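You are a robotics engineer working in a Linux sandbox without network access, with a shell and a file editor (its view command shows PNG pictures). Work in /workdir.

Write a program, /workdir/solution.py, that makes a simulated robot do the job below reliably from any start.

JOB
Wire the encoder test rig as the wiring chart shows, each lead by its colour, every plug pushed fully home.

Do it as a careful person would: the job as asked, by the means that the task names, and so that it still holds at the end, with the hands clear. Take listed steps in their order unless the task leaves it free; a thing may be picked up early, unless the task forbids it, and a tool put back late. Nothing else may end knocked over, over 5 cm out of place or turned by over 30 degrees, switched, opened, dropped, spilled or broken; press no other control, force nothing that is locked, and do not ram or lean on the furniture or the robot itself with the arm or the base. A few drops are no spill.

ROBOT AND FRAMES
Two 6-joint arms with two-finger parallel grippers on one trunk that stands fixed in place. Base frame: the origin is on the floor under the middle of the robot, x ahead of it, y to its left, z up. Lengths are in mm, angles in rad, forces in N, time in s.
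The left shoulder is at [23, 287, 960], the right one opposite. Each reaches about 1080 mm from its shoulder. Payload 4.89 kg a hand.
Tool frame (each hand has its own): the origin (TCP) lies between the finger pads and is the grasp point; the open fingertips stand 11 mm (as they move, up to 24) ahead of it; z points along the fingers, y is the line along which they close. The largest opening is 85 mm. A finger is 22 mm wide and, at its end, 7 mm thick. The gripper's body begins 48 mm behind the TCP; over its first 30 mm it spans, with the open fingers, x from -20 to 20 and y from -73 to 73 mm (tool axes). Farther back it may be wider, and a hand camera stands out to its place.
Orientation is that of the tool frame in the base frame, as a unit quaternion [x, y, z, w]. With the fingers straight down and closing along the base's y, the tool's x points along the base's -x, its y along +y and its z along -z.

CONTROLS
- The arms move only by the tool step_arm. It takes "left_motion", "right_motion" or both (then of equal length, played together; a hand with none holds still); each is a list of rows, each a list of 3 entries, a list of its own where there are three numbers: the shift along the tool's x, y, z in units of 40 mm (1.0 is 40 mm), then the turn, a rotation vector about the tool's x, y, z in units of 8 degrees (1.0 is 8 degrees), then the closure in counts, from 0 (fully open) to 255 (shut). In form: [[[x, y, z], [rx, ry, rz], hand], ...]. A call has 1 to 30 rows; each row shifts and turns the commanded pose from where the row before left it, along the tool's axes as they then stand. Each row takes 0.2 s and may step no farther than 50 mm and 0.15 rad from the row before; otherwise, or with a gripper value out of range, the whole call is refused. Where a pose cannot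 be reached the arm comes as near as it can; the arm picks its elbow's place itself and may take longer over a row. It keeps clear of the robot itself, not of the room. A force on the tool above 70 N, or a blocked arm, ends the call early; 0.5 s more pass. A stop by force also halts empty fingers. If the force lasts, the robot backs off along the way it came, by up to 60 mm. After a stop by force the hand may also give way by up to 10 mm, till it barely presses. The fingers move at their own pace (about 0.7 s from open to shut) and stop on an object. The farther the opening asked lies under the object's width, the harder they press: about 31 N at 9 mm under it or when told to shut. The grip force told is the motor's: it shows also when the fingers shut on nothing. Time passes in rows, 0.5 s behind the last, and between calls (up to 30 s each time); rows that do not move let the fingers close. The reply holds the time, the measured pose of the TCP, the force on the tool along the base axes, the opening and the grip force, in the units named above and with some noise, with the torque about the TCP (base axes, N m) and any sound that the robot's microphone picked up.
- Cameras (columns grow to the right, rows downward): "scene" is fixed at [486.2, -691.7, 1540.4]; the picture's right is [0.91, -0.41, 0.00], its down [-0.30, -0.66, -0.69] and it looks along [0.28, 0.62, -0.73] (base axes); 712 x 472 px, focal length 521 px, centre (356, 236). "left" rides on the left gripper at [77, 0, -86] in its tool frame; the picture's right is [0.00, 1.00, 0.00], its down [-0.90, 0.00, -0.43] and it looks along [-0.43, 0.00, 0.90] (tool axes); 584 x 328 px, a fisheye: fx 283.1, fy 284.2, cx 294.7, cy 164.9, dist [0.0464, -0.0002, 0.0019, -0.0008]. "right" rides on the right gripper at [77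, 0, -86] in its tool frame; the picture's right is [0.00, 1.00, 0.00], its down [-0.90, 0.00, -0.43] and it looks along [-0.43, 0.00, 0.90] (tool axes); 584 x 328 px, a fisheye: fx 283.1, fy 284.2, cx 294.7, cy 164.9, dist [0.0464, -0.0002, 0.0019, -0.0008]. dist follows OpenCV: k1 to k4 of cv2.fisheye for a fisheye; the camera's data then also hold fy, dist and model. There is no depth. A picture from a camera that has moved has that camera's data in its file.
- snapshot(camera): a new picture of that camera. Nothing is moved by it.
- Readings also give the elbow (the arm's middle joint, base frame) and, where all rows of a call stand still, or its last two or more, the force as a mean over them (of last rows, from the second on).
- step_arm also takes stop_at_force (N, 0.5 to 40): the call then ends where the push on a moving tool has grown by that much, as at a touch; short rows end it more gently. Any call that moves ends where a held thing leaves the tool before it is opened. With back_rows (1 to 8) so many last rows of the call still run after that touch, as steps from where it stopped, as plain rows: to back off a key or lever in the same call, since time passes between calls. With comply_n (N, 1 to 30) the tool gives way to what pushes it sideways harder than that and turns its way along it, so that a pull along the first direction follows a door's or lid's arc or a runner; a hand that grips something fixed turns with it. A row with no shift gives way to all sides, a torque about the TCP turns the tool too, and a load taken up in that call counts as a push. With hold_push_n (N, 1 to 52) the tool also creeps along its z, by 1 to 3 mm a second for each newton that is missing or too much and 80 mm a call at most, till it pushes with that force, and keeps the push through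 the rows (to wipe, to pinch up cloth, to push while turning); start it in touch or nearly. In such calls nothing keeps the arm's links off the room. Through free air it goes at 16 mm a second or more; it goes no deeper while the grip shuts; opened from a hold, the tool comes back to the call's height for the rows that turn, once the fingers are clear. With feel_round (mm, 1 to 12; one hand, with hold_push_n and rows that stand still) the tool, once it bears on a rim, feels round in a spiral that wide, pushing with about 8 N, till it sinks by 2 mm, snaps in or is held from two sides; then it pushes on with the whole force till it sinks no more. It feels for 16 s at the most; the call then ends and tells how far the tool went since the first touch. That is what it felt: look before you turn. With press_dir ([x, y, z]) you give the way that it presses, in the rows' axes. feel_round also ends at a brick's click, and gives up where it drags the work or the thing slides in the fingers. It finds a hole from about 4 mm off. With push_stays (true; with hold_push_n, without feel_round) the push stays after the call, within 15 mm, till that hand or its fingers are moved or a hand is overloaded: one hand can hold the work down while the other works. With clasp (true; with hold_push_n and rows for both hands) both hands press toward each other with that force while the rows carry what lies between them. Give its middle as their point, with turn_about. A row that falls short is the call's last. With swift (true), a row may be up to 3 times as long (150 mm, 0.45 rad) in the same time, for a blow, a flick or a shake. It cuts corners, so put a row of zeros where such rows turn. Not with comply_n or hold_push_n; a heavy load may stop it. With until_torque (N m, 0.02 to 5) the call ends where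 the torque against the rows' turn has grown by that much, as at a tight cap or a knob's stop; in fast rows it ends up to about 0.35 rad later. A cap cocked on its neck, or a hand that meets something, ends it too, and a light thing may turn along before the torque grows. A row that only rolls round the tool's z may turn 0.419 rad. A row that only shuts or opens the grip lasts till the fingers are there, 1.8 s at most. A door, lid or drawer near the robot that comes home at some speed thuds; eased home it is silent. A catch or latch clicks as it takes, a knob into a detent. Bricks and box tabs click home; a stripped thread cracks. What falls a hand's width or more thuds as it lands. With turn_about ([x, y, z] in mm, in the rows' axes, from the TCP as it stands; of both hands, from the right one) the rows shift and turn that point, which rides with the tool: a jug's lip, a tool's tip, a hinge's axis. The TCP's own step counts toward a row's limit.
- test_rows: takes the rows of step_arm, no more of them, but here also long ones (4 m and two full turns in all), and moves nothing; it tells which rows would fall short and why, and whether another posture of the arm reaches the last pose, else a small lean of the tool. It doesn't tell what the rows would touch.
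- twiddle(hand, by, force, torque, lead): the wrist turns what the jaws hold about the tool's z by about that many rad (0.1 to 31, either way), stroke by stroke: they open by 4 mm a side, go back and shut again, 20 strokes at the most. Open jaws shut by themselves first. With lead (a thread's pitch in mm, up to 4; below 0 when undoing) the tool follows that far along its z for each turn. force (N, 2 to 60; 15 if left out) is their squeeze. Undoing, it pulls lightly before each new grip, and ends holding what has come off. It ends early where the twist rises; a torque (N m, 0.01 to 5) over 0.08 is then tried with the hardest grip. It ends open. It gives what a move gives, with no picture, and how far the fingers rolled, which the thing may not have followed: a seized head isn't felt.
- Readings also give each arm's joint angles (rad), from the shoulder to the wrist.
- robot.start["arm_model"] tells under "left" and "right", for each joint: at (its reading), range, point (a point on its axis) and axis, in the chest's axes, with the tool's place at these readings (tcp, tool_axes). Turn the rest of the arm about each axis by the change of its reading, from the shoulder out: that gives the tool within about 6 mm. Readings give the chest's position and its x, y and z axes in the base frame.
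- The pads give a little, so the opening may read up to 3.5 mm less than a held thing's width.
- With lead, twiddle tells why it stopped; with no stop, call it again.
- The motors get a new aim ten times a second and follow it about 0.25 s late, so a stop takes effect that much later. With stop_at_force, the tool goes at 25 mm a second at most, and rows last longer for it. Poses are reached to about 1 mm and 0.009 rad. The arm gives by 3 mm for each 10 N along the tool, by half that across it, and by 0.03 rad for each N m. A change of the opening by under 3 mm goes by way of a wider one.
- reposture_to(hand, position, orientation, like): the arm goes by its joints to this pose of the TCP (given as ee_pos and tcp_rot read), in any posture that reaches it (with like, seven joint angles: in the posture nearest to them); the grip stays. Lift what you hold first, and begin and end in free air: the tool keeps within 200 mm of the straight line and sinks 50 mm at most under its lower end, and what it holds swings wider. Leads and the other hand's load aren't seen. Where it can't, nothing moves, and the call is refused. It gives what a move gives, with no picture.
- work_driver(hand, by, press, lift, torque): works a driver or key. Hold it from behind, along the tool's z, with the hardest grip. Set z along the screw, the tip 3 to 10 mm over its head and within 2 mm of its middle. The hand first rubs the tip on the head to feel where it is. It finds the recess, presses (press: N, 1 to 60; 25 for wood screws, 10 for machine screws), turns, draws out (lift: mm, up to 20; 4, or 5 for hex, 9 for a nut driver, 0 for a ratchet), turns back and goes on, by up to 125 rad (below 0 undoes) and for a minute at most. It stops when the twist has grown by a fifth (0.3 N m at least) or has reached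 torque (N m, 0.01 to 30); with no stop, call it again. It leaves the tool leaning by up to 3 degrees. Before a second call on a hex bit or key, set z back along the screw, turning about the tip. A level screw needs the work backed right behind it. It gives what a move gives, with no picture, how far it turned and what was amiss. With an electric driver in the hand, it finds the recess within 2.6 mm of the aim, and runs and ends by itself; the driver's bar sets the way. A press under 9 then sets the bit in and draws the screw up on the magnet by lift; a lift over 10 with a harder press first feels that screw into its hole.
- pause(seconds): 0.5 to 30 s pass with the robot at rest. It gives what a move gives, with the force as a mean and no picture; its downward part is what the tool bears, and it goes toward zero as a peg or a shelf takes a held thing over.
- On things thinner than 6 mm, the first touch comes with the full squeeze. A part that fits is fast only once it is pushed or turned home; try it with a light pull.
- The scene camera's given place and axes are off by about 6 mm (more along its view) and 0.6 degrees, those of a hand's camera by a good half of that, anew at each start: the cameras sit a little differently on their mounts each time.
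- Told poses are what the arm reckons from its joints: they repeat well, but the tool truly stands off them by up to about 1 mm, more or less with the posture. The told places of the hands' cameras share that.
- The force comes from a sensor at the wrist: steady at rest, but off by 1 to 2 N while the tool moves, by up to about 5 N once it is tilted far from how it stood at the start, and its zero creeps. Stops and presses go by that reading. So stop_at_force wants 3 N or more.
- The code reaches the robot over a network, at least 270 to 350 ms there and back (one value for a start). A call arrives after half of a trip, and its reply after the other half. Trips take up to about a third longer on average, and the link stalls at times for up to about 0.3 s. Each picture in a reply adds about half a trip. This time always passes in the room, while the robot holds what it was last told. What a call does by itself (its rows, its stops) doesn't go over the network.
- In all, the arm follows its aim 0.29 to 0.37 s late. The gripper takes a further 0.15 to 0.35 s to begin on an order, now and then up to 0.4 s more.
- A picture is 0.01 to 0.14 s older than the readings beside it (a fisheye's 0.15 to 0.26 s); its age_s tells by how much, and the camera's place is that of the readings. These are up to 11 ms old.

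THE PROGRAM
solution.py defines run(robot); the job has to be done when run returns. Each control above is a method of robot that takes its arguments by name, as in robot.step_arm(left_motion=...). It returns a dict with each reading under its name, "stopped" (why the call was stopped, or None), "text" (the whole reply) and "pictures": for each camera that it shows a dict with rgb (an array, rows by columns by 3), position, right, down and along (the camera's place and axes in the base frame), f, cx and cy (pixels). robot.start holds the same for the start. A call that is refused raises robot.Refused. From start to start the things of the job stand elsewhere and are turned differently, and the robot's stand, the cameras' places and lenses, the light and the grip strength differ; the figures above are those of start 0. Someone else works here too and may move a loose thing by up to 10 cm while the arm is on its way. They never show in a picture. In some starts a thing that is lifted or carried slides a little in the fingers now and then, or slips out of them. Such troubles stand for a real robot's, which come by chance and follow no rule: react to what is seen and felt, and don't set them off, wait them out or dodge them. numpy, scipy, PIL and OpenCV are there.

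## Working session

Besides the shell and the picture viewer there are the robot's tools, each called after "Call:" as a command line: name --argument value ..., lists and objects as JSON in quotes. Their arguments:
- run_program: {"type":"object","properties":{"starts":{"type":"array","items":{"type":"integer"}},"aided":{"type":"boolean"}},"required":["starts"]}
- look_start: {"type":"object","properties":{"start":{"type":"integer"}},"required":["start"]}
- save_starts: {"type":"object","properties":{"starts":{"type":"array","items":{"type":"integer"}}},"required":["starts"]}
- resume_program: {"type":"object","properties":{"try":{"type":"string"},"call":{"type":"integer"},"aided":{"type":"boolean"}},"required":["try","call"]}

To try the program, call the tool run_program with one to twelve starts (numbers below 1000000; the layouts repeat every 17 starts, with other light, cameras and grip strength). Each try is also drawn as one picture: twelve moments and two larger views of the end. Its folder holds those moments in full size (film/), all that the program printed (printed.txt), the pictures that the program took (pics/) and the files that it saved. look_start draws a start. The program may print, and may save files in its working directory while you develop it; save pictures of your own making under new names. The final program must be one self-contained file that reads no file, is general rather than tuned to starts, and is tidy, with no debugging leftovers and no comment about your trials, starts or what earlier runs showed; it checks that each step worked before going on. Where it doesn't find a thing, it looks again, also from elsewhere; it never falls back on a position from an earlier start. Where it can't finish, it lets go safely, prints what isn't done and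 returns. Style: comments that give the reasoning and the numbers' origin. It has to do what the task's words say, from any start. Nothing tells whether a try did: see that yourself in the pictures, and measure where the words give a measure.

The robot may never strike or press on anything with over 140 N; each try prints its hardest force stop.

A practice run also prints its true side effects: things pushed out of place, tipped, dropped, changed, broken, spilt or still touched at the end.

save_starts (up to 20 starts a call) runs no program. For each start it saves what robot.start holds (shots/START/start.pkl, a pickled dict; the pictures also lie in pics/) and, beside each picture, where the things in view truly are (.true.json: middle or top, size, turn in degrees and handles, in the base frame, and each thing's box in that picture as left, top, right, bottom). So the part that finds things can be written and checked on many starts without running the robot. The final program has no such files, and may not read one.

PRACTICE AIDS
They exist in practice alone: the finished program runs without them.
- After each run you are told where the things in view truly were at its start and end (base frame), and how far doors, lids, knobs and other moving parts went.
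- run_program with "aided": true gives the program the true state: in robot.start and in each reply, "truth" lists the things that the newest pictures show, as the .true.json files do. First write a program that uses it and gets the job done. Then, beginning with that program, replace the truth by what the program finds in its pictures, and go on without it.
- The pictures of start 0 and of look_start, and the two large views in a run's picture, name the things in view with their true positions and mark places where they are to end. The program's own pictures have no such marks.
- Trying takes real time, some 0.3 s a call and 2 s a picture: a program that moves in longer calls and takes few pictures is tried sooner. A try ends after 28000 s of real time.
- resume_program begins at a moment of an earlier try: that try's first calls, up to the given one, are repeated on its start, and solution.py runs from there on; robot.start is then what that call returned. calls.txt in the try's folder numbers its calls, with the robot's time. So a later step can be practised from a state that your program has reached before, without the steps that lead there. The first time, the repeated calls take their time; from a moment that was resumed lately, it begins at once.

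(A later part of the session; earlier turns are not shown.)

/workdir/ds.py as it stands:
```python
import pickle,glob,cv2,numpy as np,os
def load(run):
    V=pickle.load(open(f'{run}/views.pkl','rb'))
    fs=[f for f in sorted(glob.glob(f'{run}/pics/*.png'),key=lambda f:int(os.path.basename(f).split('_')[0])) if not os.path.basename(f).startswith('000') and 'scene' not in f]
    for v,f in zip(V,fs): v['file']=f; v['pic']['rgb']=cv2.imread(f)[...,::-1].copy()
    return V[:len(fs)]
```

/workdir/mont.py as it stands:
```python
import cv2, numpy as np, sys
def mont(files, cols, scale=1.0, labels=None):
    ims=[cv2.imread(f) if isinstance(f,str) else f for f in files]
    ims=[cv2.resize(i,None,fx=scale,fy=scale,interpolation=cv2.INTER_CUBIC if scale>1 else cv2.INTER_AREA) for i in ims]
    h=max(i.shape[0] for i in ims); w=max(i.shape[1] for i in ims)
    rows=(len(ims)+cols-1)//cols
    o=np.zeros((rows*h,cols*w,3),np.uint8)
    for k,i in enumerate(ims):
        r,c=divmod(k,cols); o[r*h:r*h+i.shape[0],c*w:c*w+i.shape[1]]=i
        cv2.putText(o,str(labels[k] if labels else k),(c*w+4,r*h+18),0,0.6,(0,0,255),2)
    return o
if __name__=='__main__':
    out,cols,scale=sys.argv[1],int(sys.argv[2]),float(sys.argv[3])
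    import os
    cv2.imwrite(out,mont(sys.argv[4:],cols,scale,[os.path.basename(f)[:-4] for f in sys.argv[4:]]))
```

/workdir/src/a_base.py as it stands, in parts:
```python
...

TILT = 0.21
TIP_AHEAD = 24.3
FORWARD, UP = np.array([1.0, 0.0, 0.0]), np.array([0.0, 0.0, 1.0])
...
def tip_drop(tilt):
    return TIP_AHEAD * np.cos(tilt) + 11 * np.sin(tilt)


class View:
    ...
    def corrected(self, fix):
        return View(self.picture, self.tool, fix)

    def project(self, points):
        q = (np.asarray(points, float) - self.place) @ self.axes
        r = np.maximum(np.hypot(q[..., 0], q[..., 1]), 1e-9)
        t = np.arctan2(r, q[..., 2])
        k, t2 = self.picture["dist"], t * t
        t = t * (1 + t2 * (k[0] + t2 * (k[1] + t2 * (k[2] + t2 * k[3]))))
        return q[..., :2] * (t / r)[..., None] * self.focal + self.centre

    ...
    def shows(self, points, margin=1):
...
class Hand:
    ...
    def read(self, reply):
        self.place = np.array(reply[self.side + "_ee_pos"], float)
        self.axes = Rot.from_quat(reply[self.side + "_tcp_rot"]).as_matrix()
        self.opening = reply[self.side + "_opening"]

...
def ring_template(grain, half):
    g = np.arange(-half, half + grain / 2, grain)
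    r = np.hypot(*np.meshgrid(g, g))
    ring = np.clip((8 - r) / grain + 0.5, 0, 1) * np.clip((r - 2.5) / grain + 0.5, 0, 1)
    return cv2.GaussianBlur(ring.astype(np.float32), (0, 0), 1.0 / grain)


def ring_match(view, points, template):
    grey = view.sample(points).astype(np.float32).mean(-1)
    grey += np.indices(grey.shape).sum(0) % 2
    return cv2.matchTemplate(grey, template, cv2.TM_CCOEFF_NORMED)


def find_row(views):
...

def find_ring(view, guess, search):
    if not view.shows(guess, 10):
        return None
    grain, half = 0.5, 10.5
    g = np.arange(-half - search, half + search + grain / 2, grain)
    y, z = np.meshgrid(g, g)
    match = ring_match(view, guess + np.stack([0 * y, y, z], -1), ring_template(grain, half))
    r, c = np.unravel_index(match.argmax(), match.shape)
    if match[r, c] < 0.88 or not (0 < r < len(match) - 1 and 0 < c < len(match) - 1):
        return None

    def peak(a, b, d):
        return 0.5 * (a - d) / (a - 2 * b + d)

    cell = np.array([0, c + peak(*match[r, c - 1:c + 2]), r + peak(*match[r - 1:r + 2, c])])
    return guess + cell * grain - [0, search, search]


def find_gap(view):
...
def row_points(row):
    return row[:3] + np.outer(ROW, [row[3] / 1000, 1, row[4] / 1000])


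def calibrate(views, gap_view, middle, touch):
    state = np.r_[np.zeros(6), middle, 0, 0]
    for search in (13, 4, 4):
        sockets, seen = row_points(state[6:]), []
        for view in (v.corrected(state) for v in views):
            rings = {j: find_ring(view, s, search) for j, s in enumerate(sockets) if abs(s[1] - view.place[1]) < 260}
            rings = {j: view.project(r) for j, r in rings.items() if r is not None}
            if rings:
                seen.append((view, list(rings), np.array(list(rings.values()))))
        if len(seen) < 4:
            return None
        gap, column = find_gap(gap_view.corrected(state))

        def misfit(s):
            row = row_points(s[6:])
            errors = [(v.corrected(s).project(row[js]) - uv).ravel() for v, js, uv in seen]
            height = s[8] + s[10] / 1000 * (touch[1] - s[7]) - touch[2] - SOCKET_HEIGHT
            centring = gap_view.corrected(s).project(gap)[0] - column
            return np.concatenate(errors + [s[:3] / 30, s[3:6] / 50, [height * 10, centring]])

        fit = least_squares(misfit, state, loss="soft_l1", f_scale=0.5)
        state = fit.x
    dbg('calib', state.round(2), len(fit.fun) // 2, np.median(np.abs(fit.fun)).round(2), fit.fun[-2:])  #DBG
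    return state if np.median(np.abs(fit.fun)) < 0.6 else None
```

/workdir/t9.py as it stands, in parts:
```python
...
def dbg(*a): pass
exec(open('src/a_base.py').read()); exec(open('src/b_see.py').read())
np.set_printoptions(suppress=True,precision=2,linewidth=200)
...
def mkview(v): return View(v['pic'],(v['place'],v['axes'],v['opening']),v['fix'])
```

```bash
cd /workdir && cat > t14.py <<'E'
from t9 import *
import t9
t9.dbg=print
V=ds.load(sys.argv[1]); print([v['tag'] for v in V[:12]])
M=find_row([mkview(v) for v in V[:2]]); print(M)
cal=[mkview(v) for v in V[2:9]]
S=row_points(np.r_[M,0,0])
ims=[]
for v in cal:
    out=[]
    im=v.rgb[...,::-1].copy()
    for j,s in enumerate(S):
        if abs(s[1]-v.place[1])<260:
            grain,half,search=.5,10.5,13
            g = np.arange(-half - search, half + search + grain / 2, grain); y, z = np.meshgrid(g, g)
            m=ring_match(v, s + np.stack([0 * y, y, z], -1), ring_template(grain, half))
            out.append((j,bool(v.shows(s,10)),round(float(m.max()),2)))
            cv2.circle(im,tuple(np.int32(v.project(s)).tolist()),2,(0,0,255),-1)
    print(out); ims.append(im)
cv2.imwrite('v/a.png',mont(ims,3,1))
E
python3 t14.py runs/011_start3404; for r in 3400 3402 3409; do echo == $r; grep "CONNECT\|DRAW\|SHIFT\|depth\|rings\|near\|touch" runs/011_start$r/log.txt | grep -v view | cut -c1-150 | tr '\n' ' ' | sed 's/CONNECT/\nCONNECT/g; s/DRAW/\nDRAW/g; s/SHIFT/\nSHIFT/g' | tr -s ' ' | sed 's/Grip(tilt=0.0, opening=//' ; done | cut -c1-330 | head -50
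```

```text
['', '', 'cal', 'cal', 'cal', 'cal', 'cal', 'cal', 'cal', 'gap', 'cal', 'cal']
[830.   -89.14 768.  ]
[(0, False, 0.97), (1, False, 0.78), (2, True, 0.96), (3, True, 0.97), (4, True, 0.97), (5, True, 0.97), (6, False, 0.68), (7, False, 0.96), (8, False, 0.97), (9, True, 0.97)]
[(0, False, 0.64), (1, True, 0.93), (2, True, 0.93), (3, True, 0.94), (4, False, 0.67), (5, True, 0.95), (6, True, 0.91), (7, True, 0.64)]
[(0, True, 0.95), (1, True, 0.95), (2, False, 0.94), (3, False, 0.61), (4, True, 0.94), (5, True, 0.93), (6, True, 0.94), (7, True, 0.94), (8, False, 0.8), (9, True, 0.95), (10, True, 0.86), (11, True, 0.56)]
[(0, True, 0.9), (1, True, 0.89), (2, True, 0.87), (3, True, 0.86), (4, True, 0.86), (5, True, 0.83), (6, True, 0.83), (7, True, 0.82), (8, True, 0.81), (9, False, 0.05), (10, False, 0.0)]
[(0, True, 0.45), (1, True, 0.48), (2, True, 0.54), (3, True, 0.55), (4, True, 0.57), (5, True, 0.59), (6, True, 0.39), (7, True, 0.53), (8, False, 0.53)]
[(0, True, 0.97), (1, True, 0.97), (2, True, 0.96), (3, True, 0.96), (4, True, 0.96), (5, True, 0.96), (6, True, 0.97), (7, True, 0.97), (8, True, 0.97), (9, True, 0.97)]
[(0, False, 0.38), (1, False, 0.65), (2, True, 0.4), (3, True, 0.43), (4, True, 0.43), (5, False, 0.31), (6, False, 0.65), (7, False, 0.41), (8, False, 0.31), (9, False, 0.35)]
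== 3400

DRAW black [762.86 -37.67 -0.1 ] k 24 by 78.48015956209349 39.240079781046745 78.48015956209349 near 0.71 [-0.73 1.86 0.18] [] touch -0.24 
CONNECT white GND right [ 795.32 -191.49 -0.41] near 0.91 [ 0.2 -0.66 -0. ] [] touch -0.3 rings [] depth [16.39 -0.33 -0.81] True depth2 [16.39 -0.23 -0.91] True 
CONNECT white COM right [ 762.93 -269.28 -0.76] near 0.9 [ 0.47 -0.23 0. ] [] touch -0.1 rings [] depth [15.56 -0.13 -0.92] True depth2 [16.46 -0.33 -1.22] True 
DRAW yellow [765.19 257.69 -0.37] k 26 by 80.81010512401087 -16.162021024802172 80.81010512401087 near 0.95 [-0.77 1.29 0.12] [] touch 0.06 
CONNECT red IN left [778.55 131.35 0.08] near 0.91 [0.6 0.28 0. ] [] touch 0.0 rings [] depth [16.9 -0.03 -0.85] True depth2 [17.8 -0.33 -0.85] True 
CONNECT red +5V left [785.51 51.85 -0.73] near 0.91 [ 0.18 0.01 -0. ] [] touch -0.2 rings [] depth [14.51 -0.83 -0.42] True depth2 [14.61 -0.73 -0.42] True 
DRAW green [814.22 92.45 -0.9 ] k 29 by 123.12412215156621 12.312412215156632 123.12412215156621 near 0.87 [-0.6 0.8 0.12] [] touch 0.06 
CONNECT black 0V right [684.55 -9.28 -0.2 ] near 0.93 [-0.49 0.18 -0. ] [] touch -0.1 rings [] depth [14.68 -0.23 -0.67] True depth2 [14.68 -0.13 -0.77] True 
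CONNECT black V- right [668.93 -96.47 -1.58] near 0.87 [-0.53 -0.52 -0.01] [] touch -0.1 rings [] depth [14.64 -0.03 -0.77] True depth2 [14.74 -0.03 -0.77] True 
SHIFT blue [ 735.66 -331.96 -0.03] to [ 694.38 -138.77 0.69] wish [ 689.38 -138.77] 17.5, width=12.0) cost 0.5 near 0.92 [0.27 0.44 0.01] [] touch -0.04 
CONNECT blue CH2 right [ 733.08 -407.28 -0.74] near 0.93 [-0.1 -0.62 0.01] [] touch -0.1 rings [] depth [15.47 -0.43 -0.47] True depth2 [15.57 -0.43 -0.47] True 
CONNECT blue B right [ 696.43 -139.12 1.28] near 0.92 [ 0.2 1.37 -0. ] [] touch -0.1 rings [] depth [15.86 -0.33 -0.9 ] True depth2 [15.96 -0.43 -0.9 ] True 
SHIFT green [664.51 69.44 -0.3 ] to [ 679.38 -185.77 -0.7 ] wish [ 689.38 -185.77] 17.5, width=12.0) cost 1.0 near 0.93 [ 1.03 -0.48 -0.01] [] touch 0.06 
CONNECT green A right [699.16 109.49 1.02] near 0.93 [ 0.16 1.06 -0.01] [] touch -0.2 rings [] depth [15.48 -0.23 -0.55] True depth2 [15.48 -0.23 -0.55] True 
CONNECT green CH1 right [ 682.62 -183.93 -1.32] near 0.93 [-0.1 -0.7 0. ] [] touch -0.1 rings [] depth [15.38 -0.23 -0.4 ] True depth2 [15.38 -0.23 -0.4 ] True 
SHIFT yellow [658.97 201.12 -0.06] to [679.38 78.73 -0.49] wish [689.38 78.73] 17.5, width=12.0) cost 1.0 near 0.89 [ 0.88 0.16 -0.01] [] touch -0.04 
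CONNECT yellow OUT left [694.42 274.84 0.22] near 0.89 [ 1.22 0.16 -0.01] [] touch 0.0 rings [] depth [16.34 -0.33 -1.01] True depth2 [16.24 -0.43 -1.11] True 
CONNECT yellow V+ left [685.68 80.81 -1.36] near 0.91 [ 0.11 -0.79 -0.01] [] touch 0.0 rings [] depth [13.97 -0.83 -0.36] True depth2 [14.07 -0.73 -0.36] True == 3402

DRAW black [735.53 -47.33 -0.34] k 29 by 151.62677629757127 15.162677629757141 151.62677629757127 near 0.77 [-1.34 1.48 0.18] [] touch -0.04 
DRAW blue [ 673.4 -330.64 -0.52] k 29 by 80.67056324349403 -8.067056324349402 80.67056324349403 near 0.97 [-0.29 0.41 0. ] [] touch 0.06 
CONNECT white GND right [ 688.21 -193.53 0.4 ] near 0.91 [0.55 0.86 0. ] [] touch -0.3 rings [] depth [15.38 0.35 -0.82] True depth2 [15.48 0.35 -0.92] True 
CONNECT white COM right [ 710.64 -271.82 -0.42] near 0.92 [ 0.3 0.27 -0.01] [] touch -0.3 rings [] depth [15.94 0.75 -1.12] True depth2 [16.04 0.75 -1.22] True 
DRAW green [711.9 82.68 0.05] k 32 by 127.99762372318901 -51.19904948927561 59.63822564780014 near 0.82 [ 0.99 -0.15 0.18] [] touch 0.16 
DRAW yellow [694.55 246.34 0.42] k 29 by 108.63967879427105 -54.319839397135524 108.63967879427105 near 0.95 [ 0.35 0.36 -0.06] [] touch 0.16 
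SHIFT yellow [537.32 269.6 0.45] to [593.9 269.6 0.2] wish [588.9 269.6] 17.5, width=12.0) cost 0.5 near 0.89 [ 0.24 -0.17 -0.01] [] touch 0.16 
CONNECT red IN left [703.9 116.45 0.14] near 0.92 [0.92 0.65 0. ] [] touch -0.1 rings [] depth [15.81 -0.4 -0.89] True depth2 [15.91 -0.3 -0.89] True 
DRAW green [663.82 117.14 0.09] k 24 by 79.91104146123337 31.96441658449335 79.91104146123337 near 0.8 [ 0.37 -0.93 0.18] [] touch 0.06 
CONNECT red +5V left [647.16 67.78 -0.66] near 0.92 [ 1.07 -0.21 0. ] [] touch 0.1 rings [] depth [14.62 -0.4 -0.36] True depth2 [14.62 -0.4 -0.36] True 
CONNECT black 0V left [586. -25.74 -0.3 ] near 0.92 [ 0.6 0.19 -0. ] [] touch -0.1 rings [] depth [14.37 -0.6 -0.23] True depth2 [14.47 -0.7 -0.33] True 
CONNECT black V- left [ 554.43 -100.99 -1.64] near 0.85 [-0.11 -0.53 -0.01] [] touch 0.2 rings [] depth [14.5 -0.3 0.24] True depth2 [14.5 -0.4 0.04] True 
SHIFT blue [ 603.56 -312.62 -0.25] to [ 593.9 -139.25 0.6 ] wish [ 588.9 -139.25] 17.5, width=12.0) cost 0.5 near 0.91 [0.05 0.54 0.01] [] touch -0.14 
CONNECT blue CH2 right [ 561.67 -378.49 -0.58] near 0.93 [1.09 0.57 0.01] [] touch -0.1 rings [] depth [15.77 0.45 -0.7 ] True depth2 [15.87 0.45 -0.7 ] True 
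CONNECT blue B right [ 596.11 -139.21 1.27] near 0.93 [ 0.11 1.31 -0. ] [] touch -0.2 rings [] depth [15.77 0.45 -0.53] True depth2 [15.67 0.35 -0.73] True 
SHIFT green [595.58 28.86 -0.33] to [ 578.9 -186.25 -0.7 ] wish [ 588.9 -186.25] 17.5, width=12.0) cost 1.0 near 0.93 [ 0.4 -0.43 -0.01] [] touch -0.04 
CONNECT green A right [587.81 114.14 1.11] near 0.93 [ 0.11 1.42 -0.01] [] touch -0.3 rings [] depth [15.31 0.45 -0.46] True depth2 [15.51 0.45 -0.46] True 
CONNECT green CH1 right [ 579.67 -184.86 -1.34] near 0.93 [ 0.49 -0.26 0.01] [] touch -0.3 rings [] depth [16.55 0.25 -0.65] True depth2 [16.75 0.25 -0.45] True 
SHIFT yellow [583.37 195.75 0.52] to [578.9 78.25 -0.48] wish [588.9 78.25] 17.5, width=12.0) cost 1.0 near 0.89 [1.08 0.27 0. ] [] touch -0.04 
CONNECT yellow OUT left [592.94 269.11 0.21] near 0.9 [ 0.6 -0.35 -0.01] [] touch 0.0 rings [] depth [16.24 0.1 -0.65] True depth2 [16.44 0. -0.75] True 
CONNECT yellow V+ left [582.98 78.01 -1.36] near 0.9 [ 0.38 -0.69 0. ] [] touch 0.1 rings [] depth [15.23 -0.3 -0.1 ] True depth2 [15.33 -0.5 0. ] True == 3409

CONNECT red IN left [741.84 228.15 -0.41] near 0.91 [ 0.8 -0.44 -0.01] [] touch 0.0 rings [] depth [15.88 -0.21 -0.82] True depth2 [15.78 -0.31 -0.92] True 
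CONNECT red +5V left [707.47 151. -0.42] near 0.92 [ 0.87 -0.31 -0. ] [] touch 0.1 rings [] depth [15.28 -1.01 -0.18] True depth2 [15.18 -0.91 -0.38] True 
DRAW black [ 735.33 -225.4 0.28] k 29 by 150.65428756819654 0.0 55.228652633432944 near 0.82 [ 0.48 0.13 -0.12] [] touch -0.14 
SHIFT white [ 535.73 -188.62 -0.6 ] to [ 639.68 -198.62 -0.21] wish [ 589.68 -188.62] 17.5, width=12.0) cost 7.5 near 0.9 [ 1.01 -0.91 -0. ] [] touch -0.14 
DRAW black [ 686.99 -242.05 0.11] k 29 by 102.30895237105119 20.461790474210247 102.30895237105119 near 0.83 [-0.97 -0.22 -0.06] [] touch -0.04 
CONNECT white COM right [ 632.68 -195.86 -0.21] near 0.88 [-0.05 -0.14 -0. ] [] touch -0.2 rings [] depth [15.18 0.32 -0.3 ] True depth2 [15.08 0.32 -0.4 ] True 
CONNECT white GND right [ 631.03 -112.51 0.95] near 0.87 [-0.05 0.54 -0.01] [] touch -0.2 rings [] depth [15.19 0.32 -0.5 ] True depth2 [15.19 0.32 -0.5 ] True 
```

View /workdir/v/a.png

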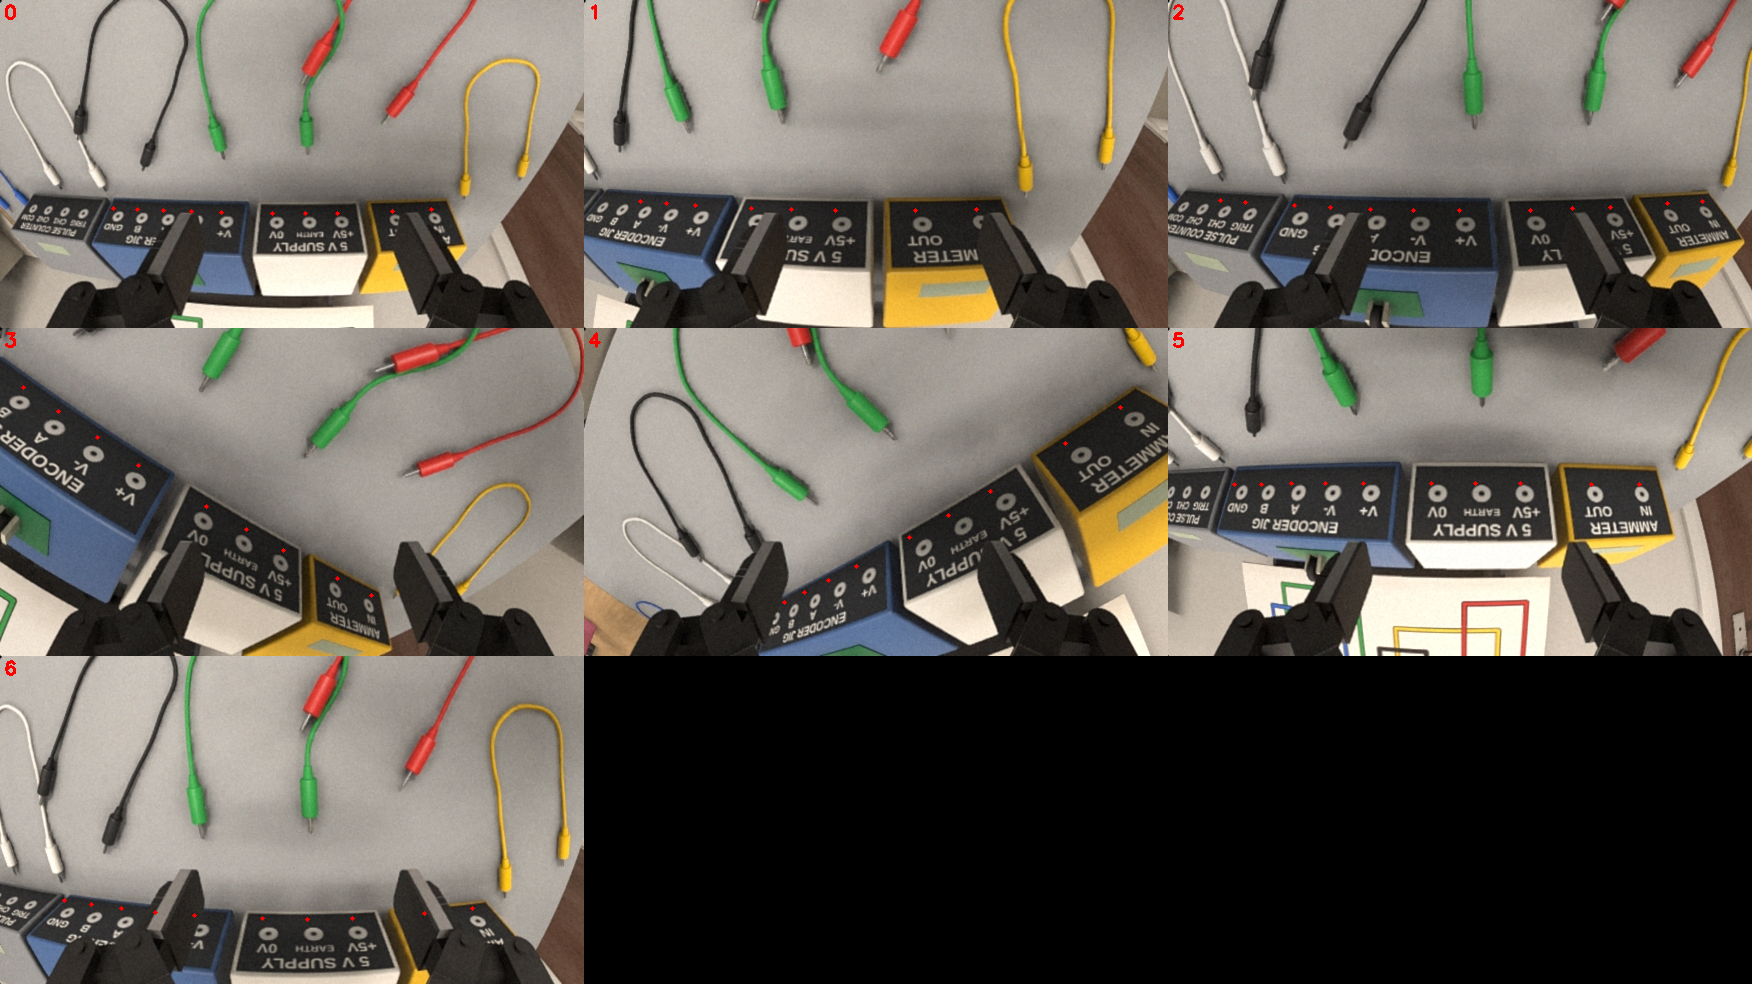

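```bash
cd /workdir && cat > t15.py <<'E'
from t9 import *
import t9
t9.dbg=print
V=ds.load('runs/011_start3404')
M=find_row([mkview(v) for v in V[:2]]); print(M)
cal=[mkview(v) for v in V[2:9]]; g=V[9]; touch=g['place']-(20+tip_drop(TILT))*UP; print(touch)
ls=t9.least_squares
def spy(*a,**k):
    f=ls(*a,**k); print('fit',f.x,len(f.fun),np.median(abs(f.fun)),f.fun[-2:]); return f
t9.least_squares=spy
print(t9.calibrate(cal,mkview(g),M,touch))
ims=[]
V=ds.load('runs/011_start3400')
for v in [v for v in V if v['tag']=='mouth'][:9]:
    w=mkview(v); im=w.rgb[...,::-1].copy(); out=[]
    for j,s in enumerate(v['sockets']):
        if abs(s[1]-w.place[1])<125:
            grain,half,search=.5,10.5,4
            g = np.arange(-half - search, half + search + grain / 2, grain); y, z = np.meshgrid(g, g)
            m=ring_match(w, s + np.stack([0 * y, y, z], -1), ring_template(grain, half))
            out.append((j,bool(w.shows(s,10)),round(float(m.max()),2)))
            cv2.circle(im,tuple(np.int32(w.project(s)).tolist()),2,(0,0,255),-1)
    print(out); ims.append(im)
cv2.imwrite('v/a.png',mont(ims,3,1))
E
python3 t15.py
```

```text
[830.   -89.14 768.  ]
[795.    40.6  740.04]
None
[(6, False, 0.98), (7, False, 0.98), (8, False, 0.58), (9, False, 0.64), (10, False, 0.74), (11, False, 0.98)]
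[(10, False, 0.99), (11, False, 0.98), (12, False, 0.59), (13, False, 0.77)]
[(0, False, 0.9), (1, False, 0.65), (2, False, 0.98)]
[(0, False, 0.56), (1, False, 0.75), (2, False, 0.87), (3, False, 0.56), (4, False, 0.98)]
[(2, False, 0.59), (3, False, 0.62), (4, False, 0.91), (5, False, 0.69), (6, False, 0.98)]
[(4, False, 0.46), (5, False, 0.57), (6, False, 0.89), (7, False, 0.55), (8, False, 0.97), (9, False, 0.55)]
[(10, False, 0.98), (11, False, 0.59), (12, False, 0.83), (13, False, 0.51)]
[(5, False, 0.99), (6, False, 0.4), (7, False, 0.57), (8, False, 0.85), (9, False, 0.49), (10, False, 0.98)]
[(5, False, 0.98), (6, False, 0.16), (7, False, 0.84), (8, False, 0.51), (9, False, 0.54)]
```

View /workdir/v/a.png

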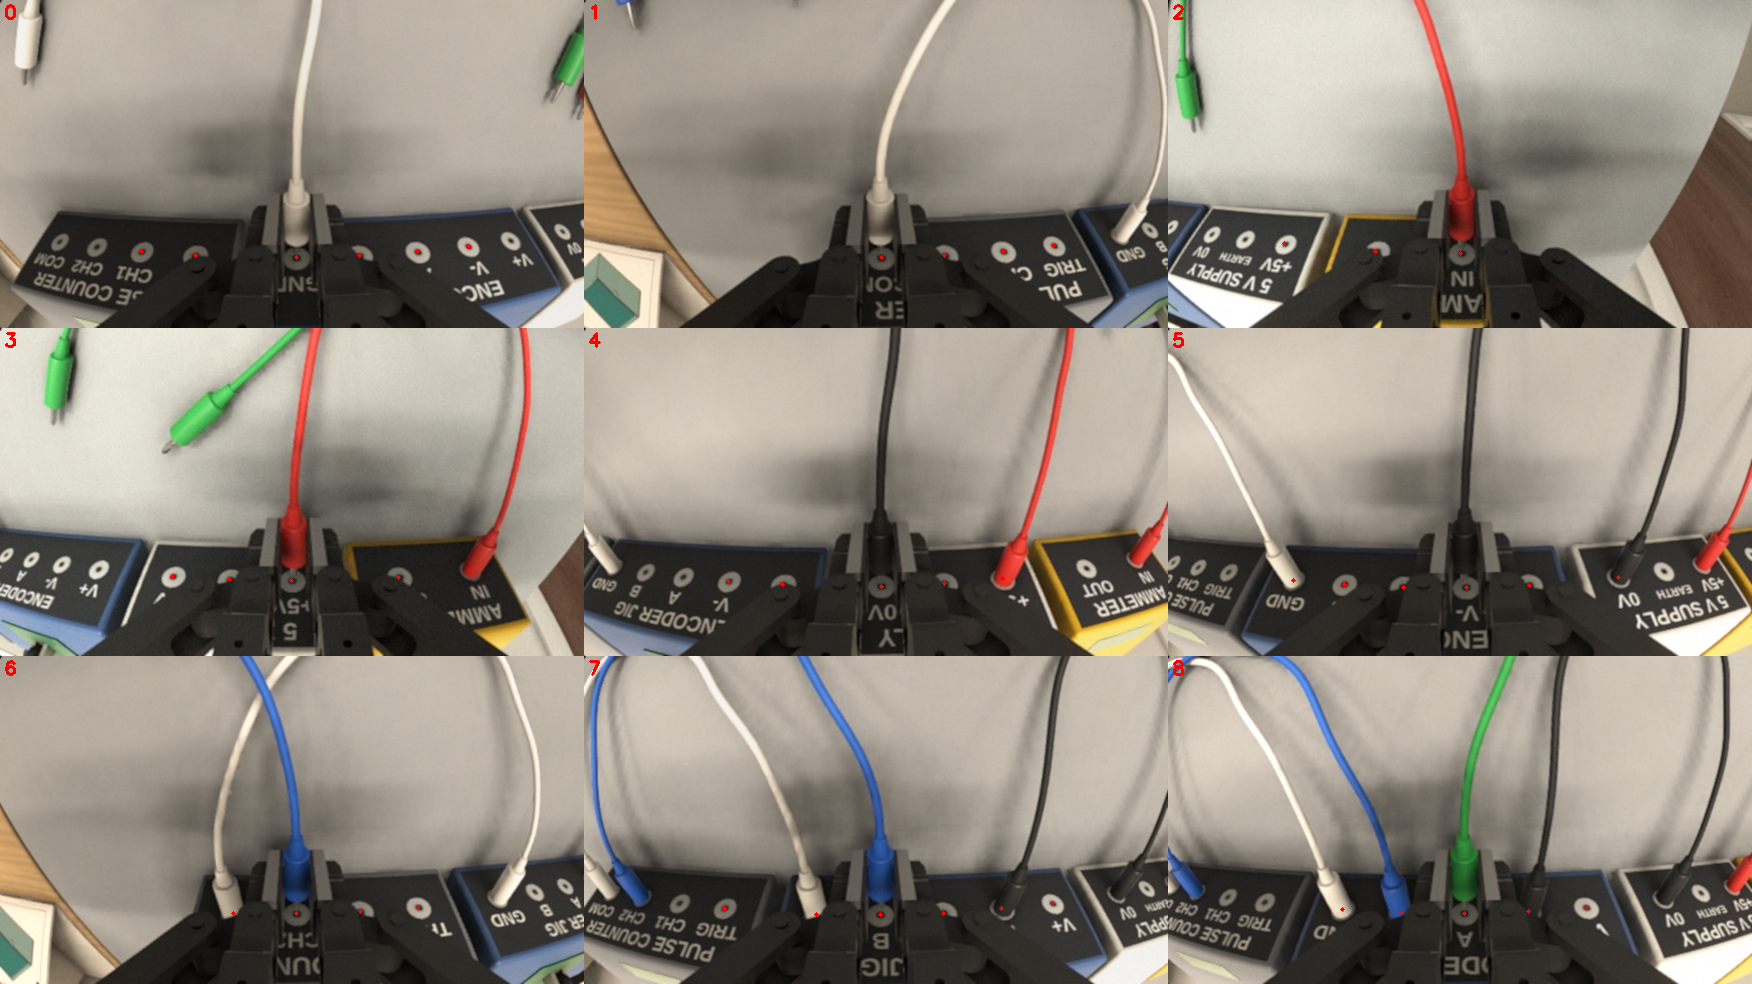

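```bash
cd /workdir && python3 - <<'E'
s=open('src/a_base.py').read()
s=s.replace('''def find_ring(view, guess, search):
    if not view.shows(guess, 10):
        return None
    grain, half = 0.5, 10.5
''','''def find_ring(view, guess, search, half=10.5):
    grain = 0.5
''')
s=s.replace("for search in (13, 4, 4):","for search in (17, 10, 4, 4):")
s=s.replace("for j, s in enumerate(sockets) if abs(s[1] - view.place[1]) < 260}","for j, s in enumerate(sockets)\n                     if abs(s[1] - view.place[1]) < 260 and view.shows(s, 10)}")
s=s.replace("        if len(seen) < 4:\n","        if len(seen) < (1 if search > 4 else 4):\n")
s=s.replace("[height * 10, centring]","[height * 10, centring * GW]")
s=s.replace("TILT = 0.21","GW = 10\nTILT = 0.21")
open('src/a_base.py','w').write(s)
E
cat > t15.py <<'E'
from t9 import *
import t9
t9.dbg=lambda *a: print('  ',*a)
for r in sorted(glob.glob('runs/011*')):
  V=ds.load(r); print(r)
  M=find_row([mkview(v).corrected(np.zeros(6)) for v in V[:2]]); print(M)
  for gw in (1,10):
    t9.GW=gw; st={}
    for i,g in enumerate(V):
        if g['tag']=='gap':
            cal=[mkview(v).corrected(np.zeros(6)) for v in V[i-7:i]]; touch=g['place']-(20+tip_drop(TILT))*UP
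            st[g['side']]=t9.calibrate(cal,mkview(g),M,touch)
    for side in st:
        out=[]
        for v in [v for v in V if v['tag']=='mouth' and v['side']==side]:
            w=mkview(v).corrected(st[side]); S=row_points(st[side][6:]); j=np.abs(S[:,1]-v['place'][1]).argmin()
            ring=find_ring(w,S[j],4,8); gap,col=find_gap(w)
            oth=[find_ring(w,s,4) for s in S if abs(s[1]-S[j,1])<125]; 
            oth=[(o-S[np.abs(S[:,1]-o[1]).argmin()])[1] for o in oth if o is not None]
            out.append([j,*((ring-S[j])[1:] if ring is not None else [9,9]),np.median(oth) if oth else 9,(col-w.project(gap)[0])*.4, S[j,1]-v['place'][1]])
        print(side,gw); print(np.array(out).T)
E
python3 t15.py
```

```text
runs/011_start3400
[890.   -35.14 768.  ]
   calib [  0.91   1.59  -4.75  -4.44  -1.42   4.84 890.01 -36.21 771.75  -2.24   2.25] 52 0.08 [ 0.04 -1.86]
   calib [ -0.04   0.82  -1.21   1.12  -1.93  14.48 889.37 -36.91 771.91  -1.39   1.33] 59 0.13 [-0.06 -0.25]
left 1
[[ 0.    2.    1.    5.  ]
 [ 9.    9.    9.    9.  ]
 [ 9.    9.    9.    9.  ]
 [ 0.46  0.09  0.23  0.05]
 [ 0.65  0.84  0.74  0.84]
 [ 0.24 -0.06  0.14  0.24]]
right 1
[[ 9.   13.    4.    6.   12.    8.    7.   11.  ]
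 [ 9.    9.    9.    9.    9.    9.    9.    9.  ]
 [ 9.    9.    9.    9.    9.    9.    9.    9.  ]
 [-0.12  0.16  0.02 -0.45 -0.    0.02 -0.24  9.  ]
 [ 0.14  0.34  0.24 -0.05  0.    0.14 -0.05 -0.1 ]
 [ 0.04  0.54  0.64  0.84  0.04  0.04 -0.16 -0.26]]
   calib [ -0.24   1.49  -4.8   -4.81   1.86   5.74 890.21 -36.57 771.44  -3.88   4.64] 52 0.16 [ 0.04 -0.14]
   calib [ -0.17   0.82  -1.21   1.12  -1.58  14.6  889.36 -36.95 771.94  -1.52   1.59] 59 0.13 [-0.06 -0.03]
left 10
[[ 0.    2.    1.    5.  ]
 [ 9.    9.    9.   -0.1 ]
 [ 9.    9.    9.    0.46]
 [ 0.21 -0.23 -0.06 -0.16]
 [-0.09  0.09  0.    0.09]
 [-0.12 -0.42 -0.22 -0.12]]
right 10
[[ 9.   13.    4.    6.   12.    8.    7.   11.  ]
 [ 9.    9.    9.    9.    9.    9.    9.    9.  ]
 [ 9.    9.    9.    9.    9.    9.    9.    9.  ]
 [-0.15  0.13  0.   -0.48 -0.03 -0.02 -0.29  9.  ]
 [ 0.05  0.29  0.14 -0.14 -0.1   0.05 -0.14 -0.19]
 [-0.01  0.49  0.59  0.79 -0.01 -0.01 -0.21 -0.31]]
runs/011_start3402
[788.   -41.14 768.  ]
   calib [  2.93   2.97  -4.47  -4.32   4.78  -2.12 789.52 -36.73 771.77  -0.54   2.53] 50 0.14 [ 0.01 -0.93]
   calib [  2.    -0.    -2.21  -3.58  -1.53  -5.23 788.92 -37.38 771.62   1.5   -2.41] 58 0.07 [-0.12  0.06]
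left 1
[[ 0.    2.    4.    6.    1.    5.  ]
 [ 9.    9.    9.    9.    9.    9.  ]
 [ 9.    9.    9.    9.    9.    9.  ]
 [ 0.32  9.   -0.    9.    0.17 -0.33]
 [ 0.28  0.33  0.33  0.05  0.37  0.33]
 [-0.39  0.01  0.21 -0.39 -0.09  0.51]]
right 1
[[ 9.   13.   12.    8.    7.   11.  ]
 [ 9.    9.    9.    9.    9.    9.  ]
 [ 9.    9.    9.    9.    9.    9.  ]
 [ 0.38  0.23  0.19  0.52  0.42  9.  ]
 [-0.19 -0.14 -0.24  0.05 -0.19 -0.33]
 [-0.14  0.26 -0.14 -0.14  0.26 -0.34]]
   calib [  2.33   2.98  -4.48  -4.24   6.56  -1.61 789.62 -36.91 771.6   -1.21   3.72] 51 0.15 [ 0.02 -0.09]
   calib [  1.97  -0.    -2.21  -3.58  -1.45  -5.21 788.91 -37.39 771.62   1.47  -2.36] 58 0.07 [-0.12  0.  ]
left 10
[[ 0.    2.    4.    6.    1.    5.  ]
 [ 9.    9.    9.    9.    9.    9.  ]
 [ 9.    9.    9.    9.    9.    9.  ]
 [ 0.22  9.   -0.2   9.    0.05 -0.46]
 [-0.09 -0.05 -0.05 -0.33  0.   -0.05]
 [-0.56 -0.16  0.04 -0.56 -0.26  0.34]]
right 10
[[ 9.   13.   12.    8.    7.   11.  ]
 [ 9.    9.    9.    9.    9.    9.  ]
 [ 9.    9.    9.    9.    9.    9.  ]
 [ 0.37  0.22  0.18  0.51  0.41  9.  ]
 [-0.19 -0.14 -0.24  0.   -0.24 -0.33]
 [-0.14  0.26 -0.14 -0.14  0.26 -0.34]]
runs/011_start3404
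[830.   -89.14 768.  ]
   calib [ -2.02  -1.02   3.14  -3.97   2.18  -0.38 840.33 -86.06 771.64  -3.08   3.12] 51 0.09 [-0.03 -2.61]
   calib [ -2.05  -1.32   3.15  -3.96   0.77  -2.85 840.16 -86.29 771.79  -3.81   0.32] 53 0.11 [-0.   -1.86]
   calib [ -2.18  -1.43   3.21  -5.14   0.83  -2.16 840.35 -86.43 771.9   -3.42   0.81] 46 0.14 [-0.02 -1.24]
left 1
[]
   calib [ -3.45  -1.02   3.12  -3.96   6.16   0.68 840.57 -86.56 771.27  -4.94   6.  ] 52 0.19 [-0.03 -0.15]
   calib [ -3.07  -1.34   3.12  -4.     3.37  -2.15 840.32 -86.69 771.53  -4.91   2.14] 53 0.18 [ 0.01 -0.12]
   calib [ -2.89  -1.53   3.17  -5.51   2.73  -1.59 840.47 -86.68 771.68  -4.22   2.14] 46 0.16 [-0.02 -0.09]
left 10
[]
runs/011_start3409
[788.   -39.14 768.  ]
   calib [  3.17   4.32   6.48   3.51  -2.25   6.19 789.46 -35.83 771.14  -2.99   3.16] 52 0.1 [ 0.03 -1.54]
   calib [  0.7    1.63  -4.09  -3.69  -2.06  -0.85 789.69 -37.26 772.42   0.32  -0.09] 57 0.11 [-0.08 -0.  ]
left 1
[[ 0.    2.    1.    5.  ]
 [ 9.    9.    9.    9.  ]
 [ 9.    9.    9.    9.  ]
 [ 0.69  9.    0.25  0.05]
 [ 0.87  0.72  0.72  0.87]
 [-0.19  0.21 -0.09  0.01]]
right 1
[[13.    9.    7.   11.    6.    4.   12.    8.  ]
 [ 9.    9.    9.    9.    9.    9.    9.    9.  ]
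 [ 9.    9.    9.    9.    9.    9.    9.    9.  ]
 [ 0.19  0.33  0.23  9.    0.06  0.19  0.25  0.42]
 [-0.05  0.05 -0.09 -0.05  0.05  0.   -0.09  0.42]
 [ 0.58  0.58  0.08 -0.42  0.38 -0.02 -0.22  0.58]]
   calib [  2.35   4.27   6.45   3.4    0.22   6.81 789.58 -36.07 770.92  -4.2    4.93] 53 0.14 [ 0.04 -0.12]
   calib [  0.67   1.63  -4.09  -3.69  -2.    -0.83 789.69 -37.27 772.43   0.3   -0.05] 57 0.11 [-0.08 -0.  ]
left 10
[[ 0.    2.    1.    5.  ]
 [ 9.    9.    9.    9.  ]
 [ 9.    9.    9.    9.  ]
 [ 0.59  9.    0.09 -0.13]
 [ 0.31  0.1   0.1   0.31]
 [-0.43 -0.03 -0.33 -0.23]]
right 10
[[13.    9.    7.   11.    6.    4.   12.    8.  ]
 [ 9.    9.    9.    9.    9.    9.    9.    9.  ]
 [ 9.    9.    9.    9.    9.    9.    9.    9.  ]
 [ 0.19  0.32  0.22  9.    0.05  0.18  0.24  0.41]
 [-0.05  0.05 -0.14 -0.05  0.05 -0.05 -0.09  0.42]
 [ 0.57  0.57  0.07 -0.43  0.37 -0.03 -0.23  0.57]]
```

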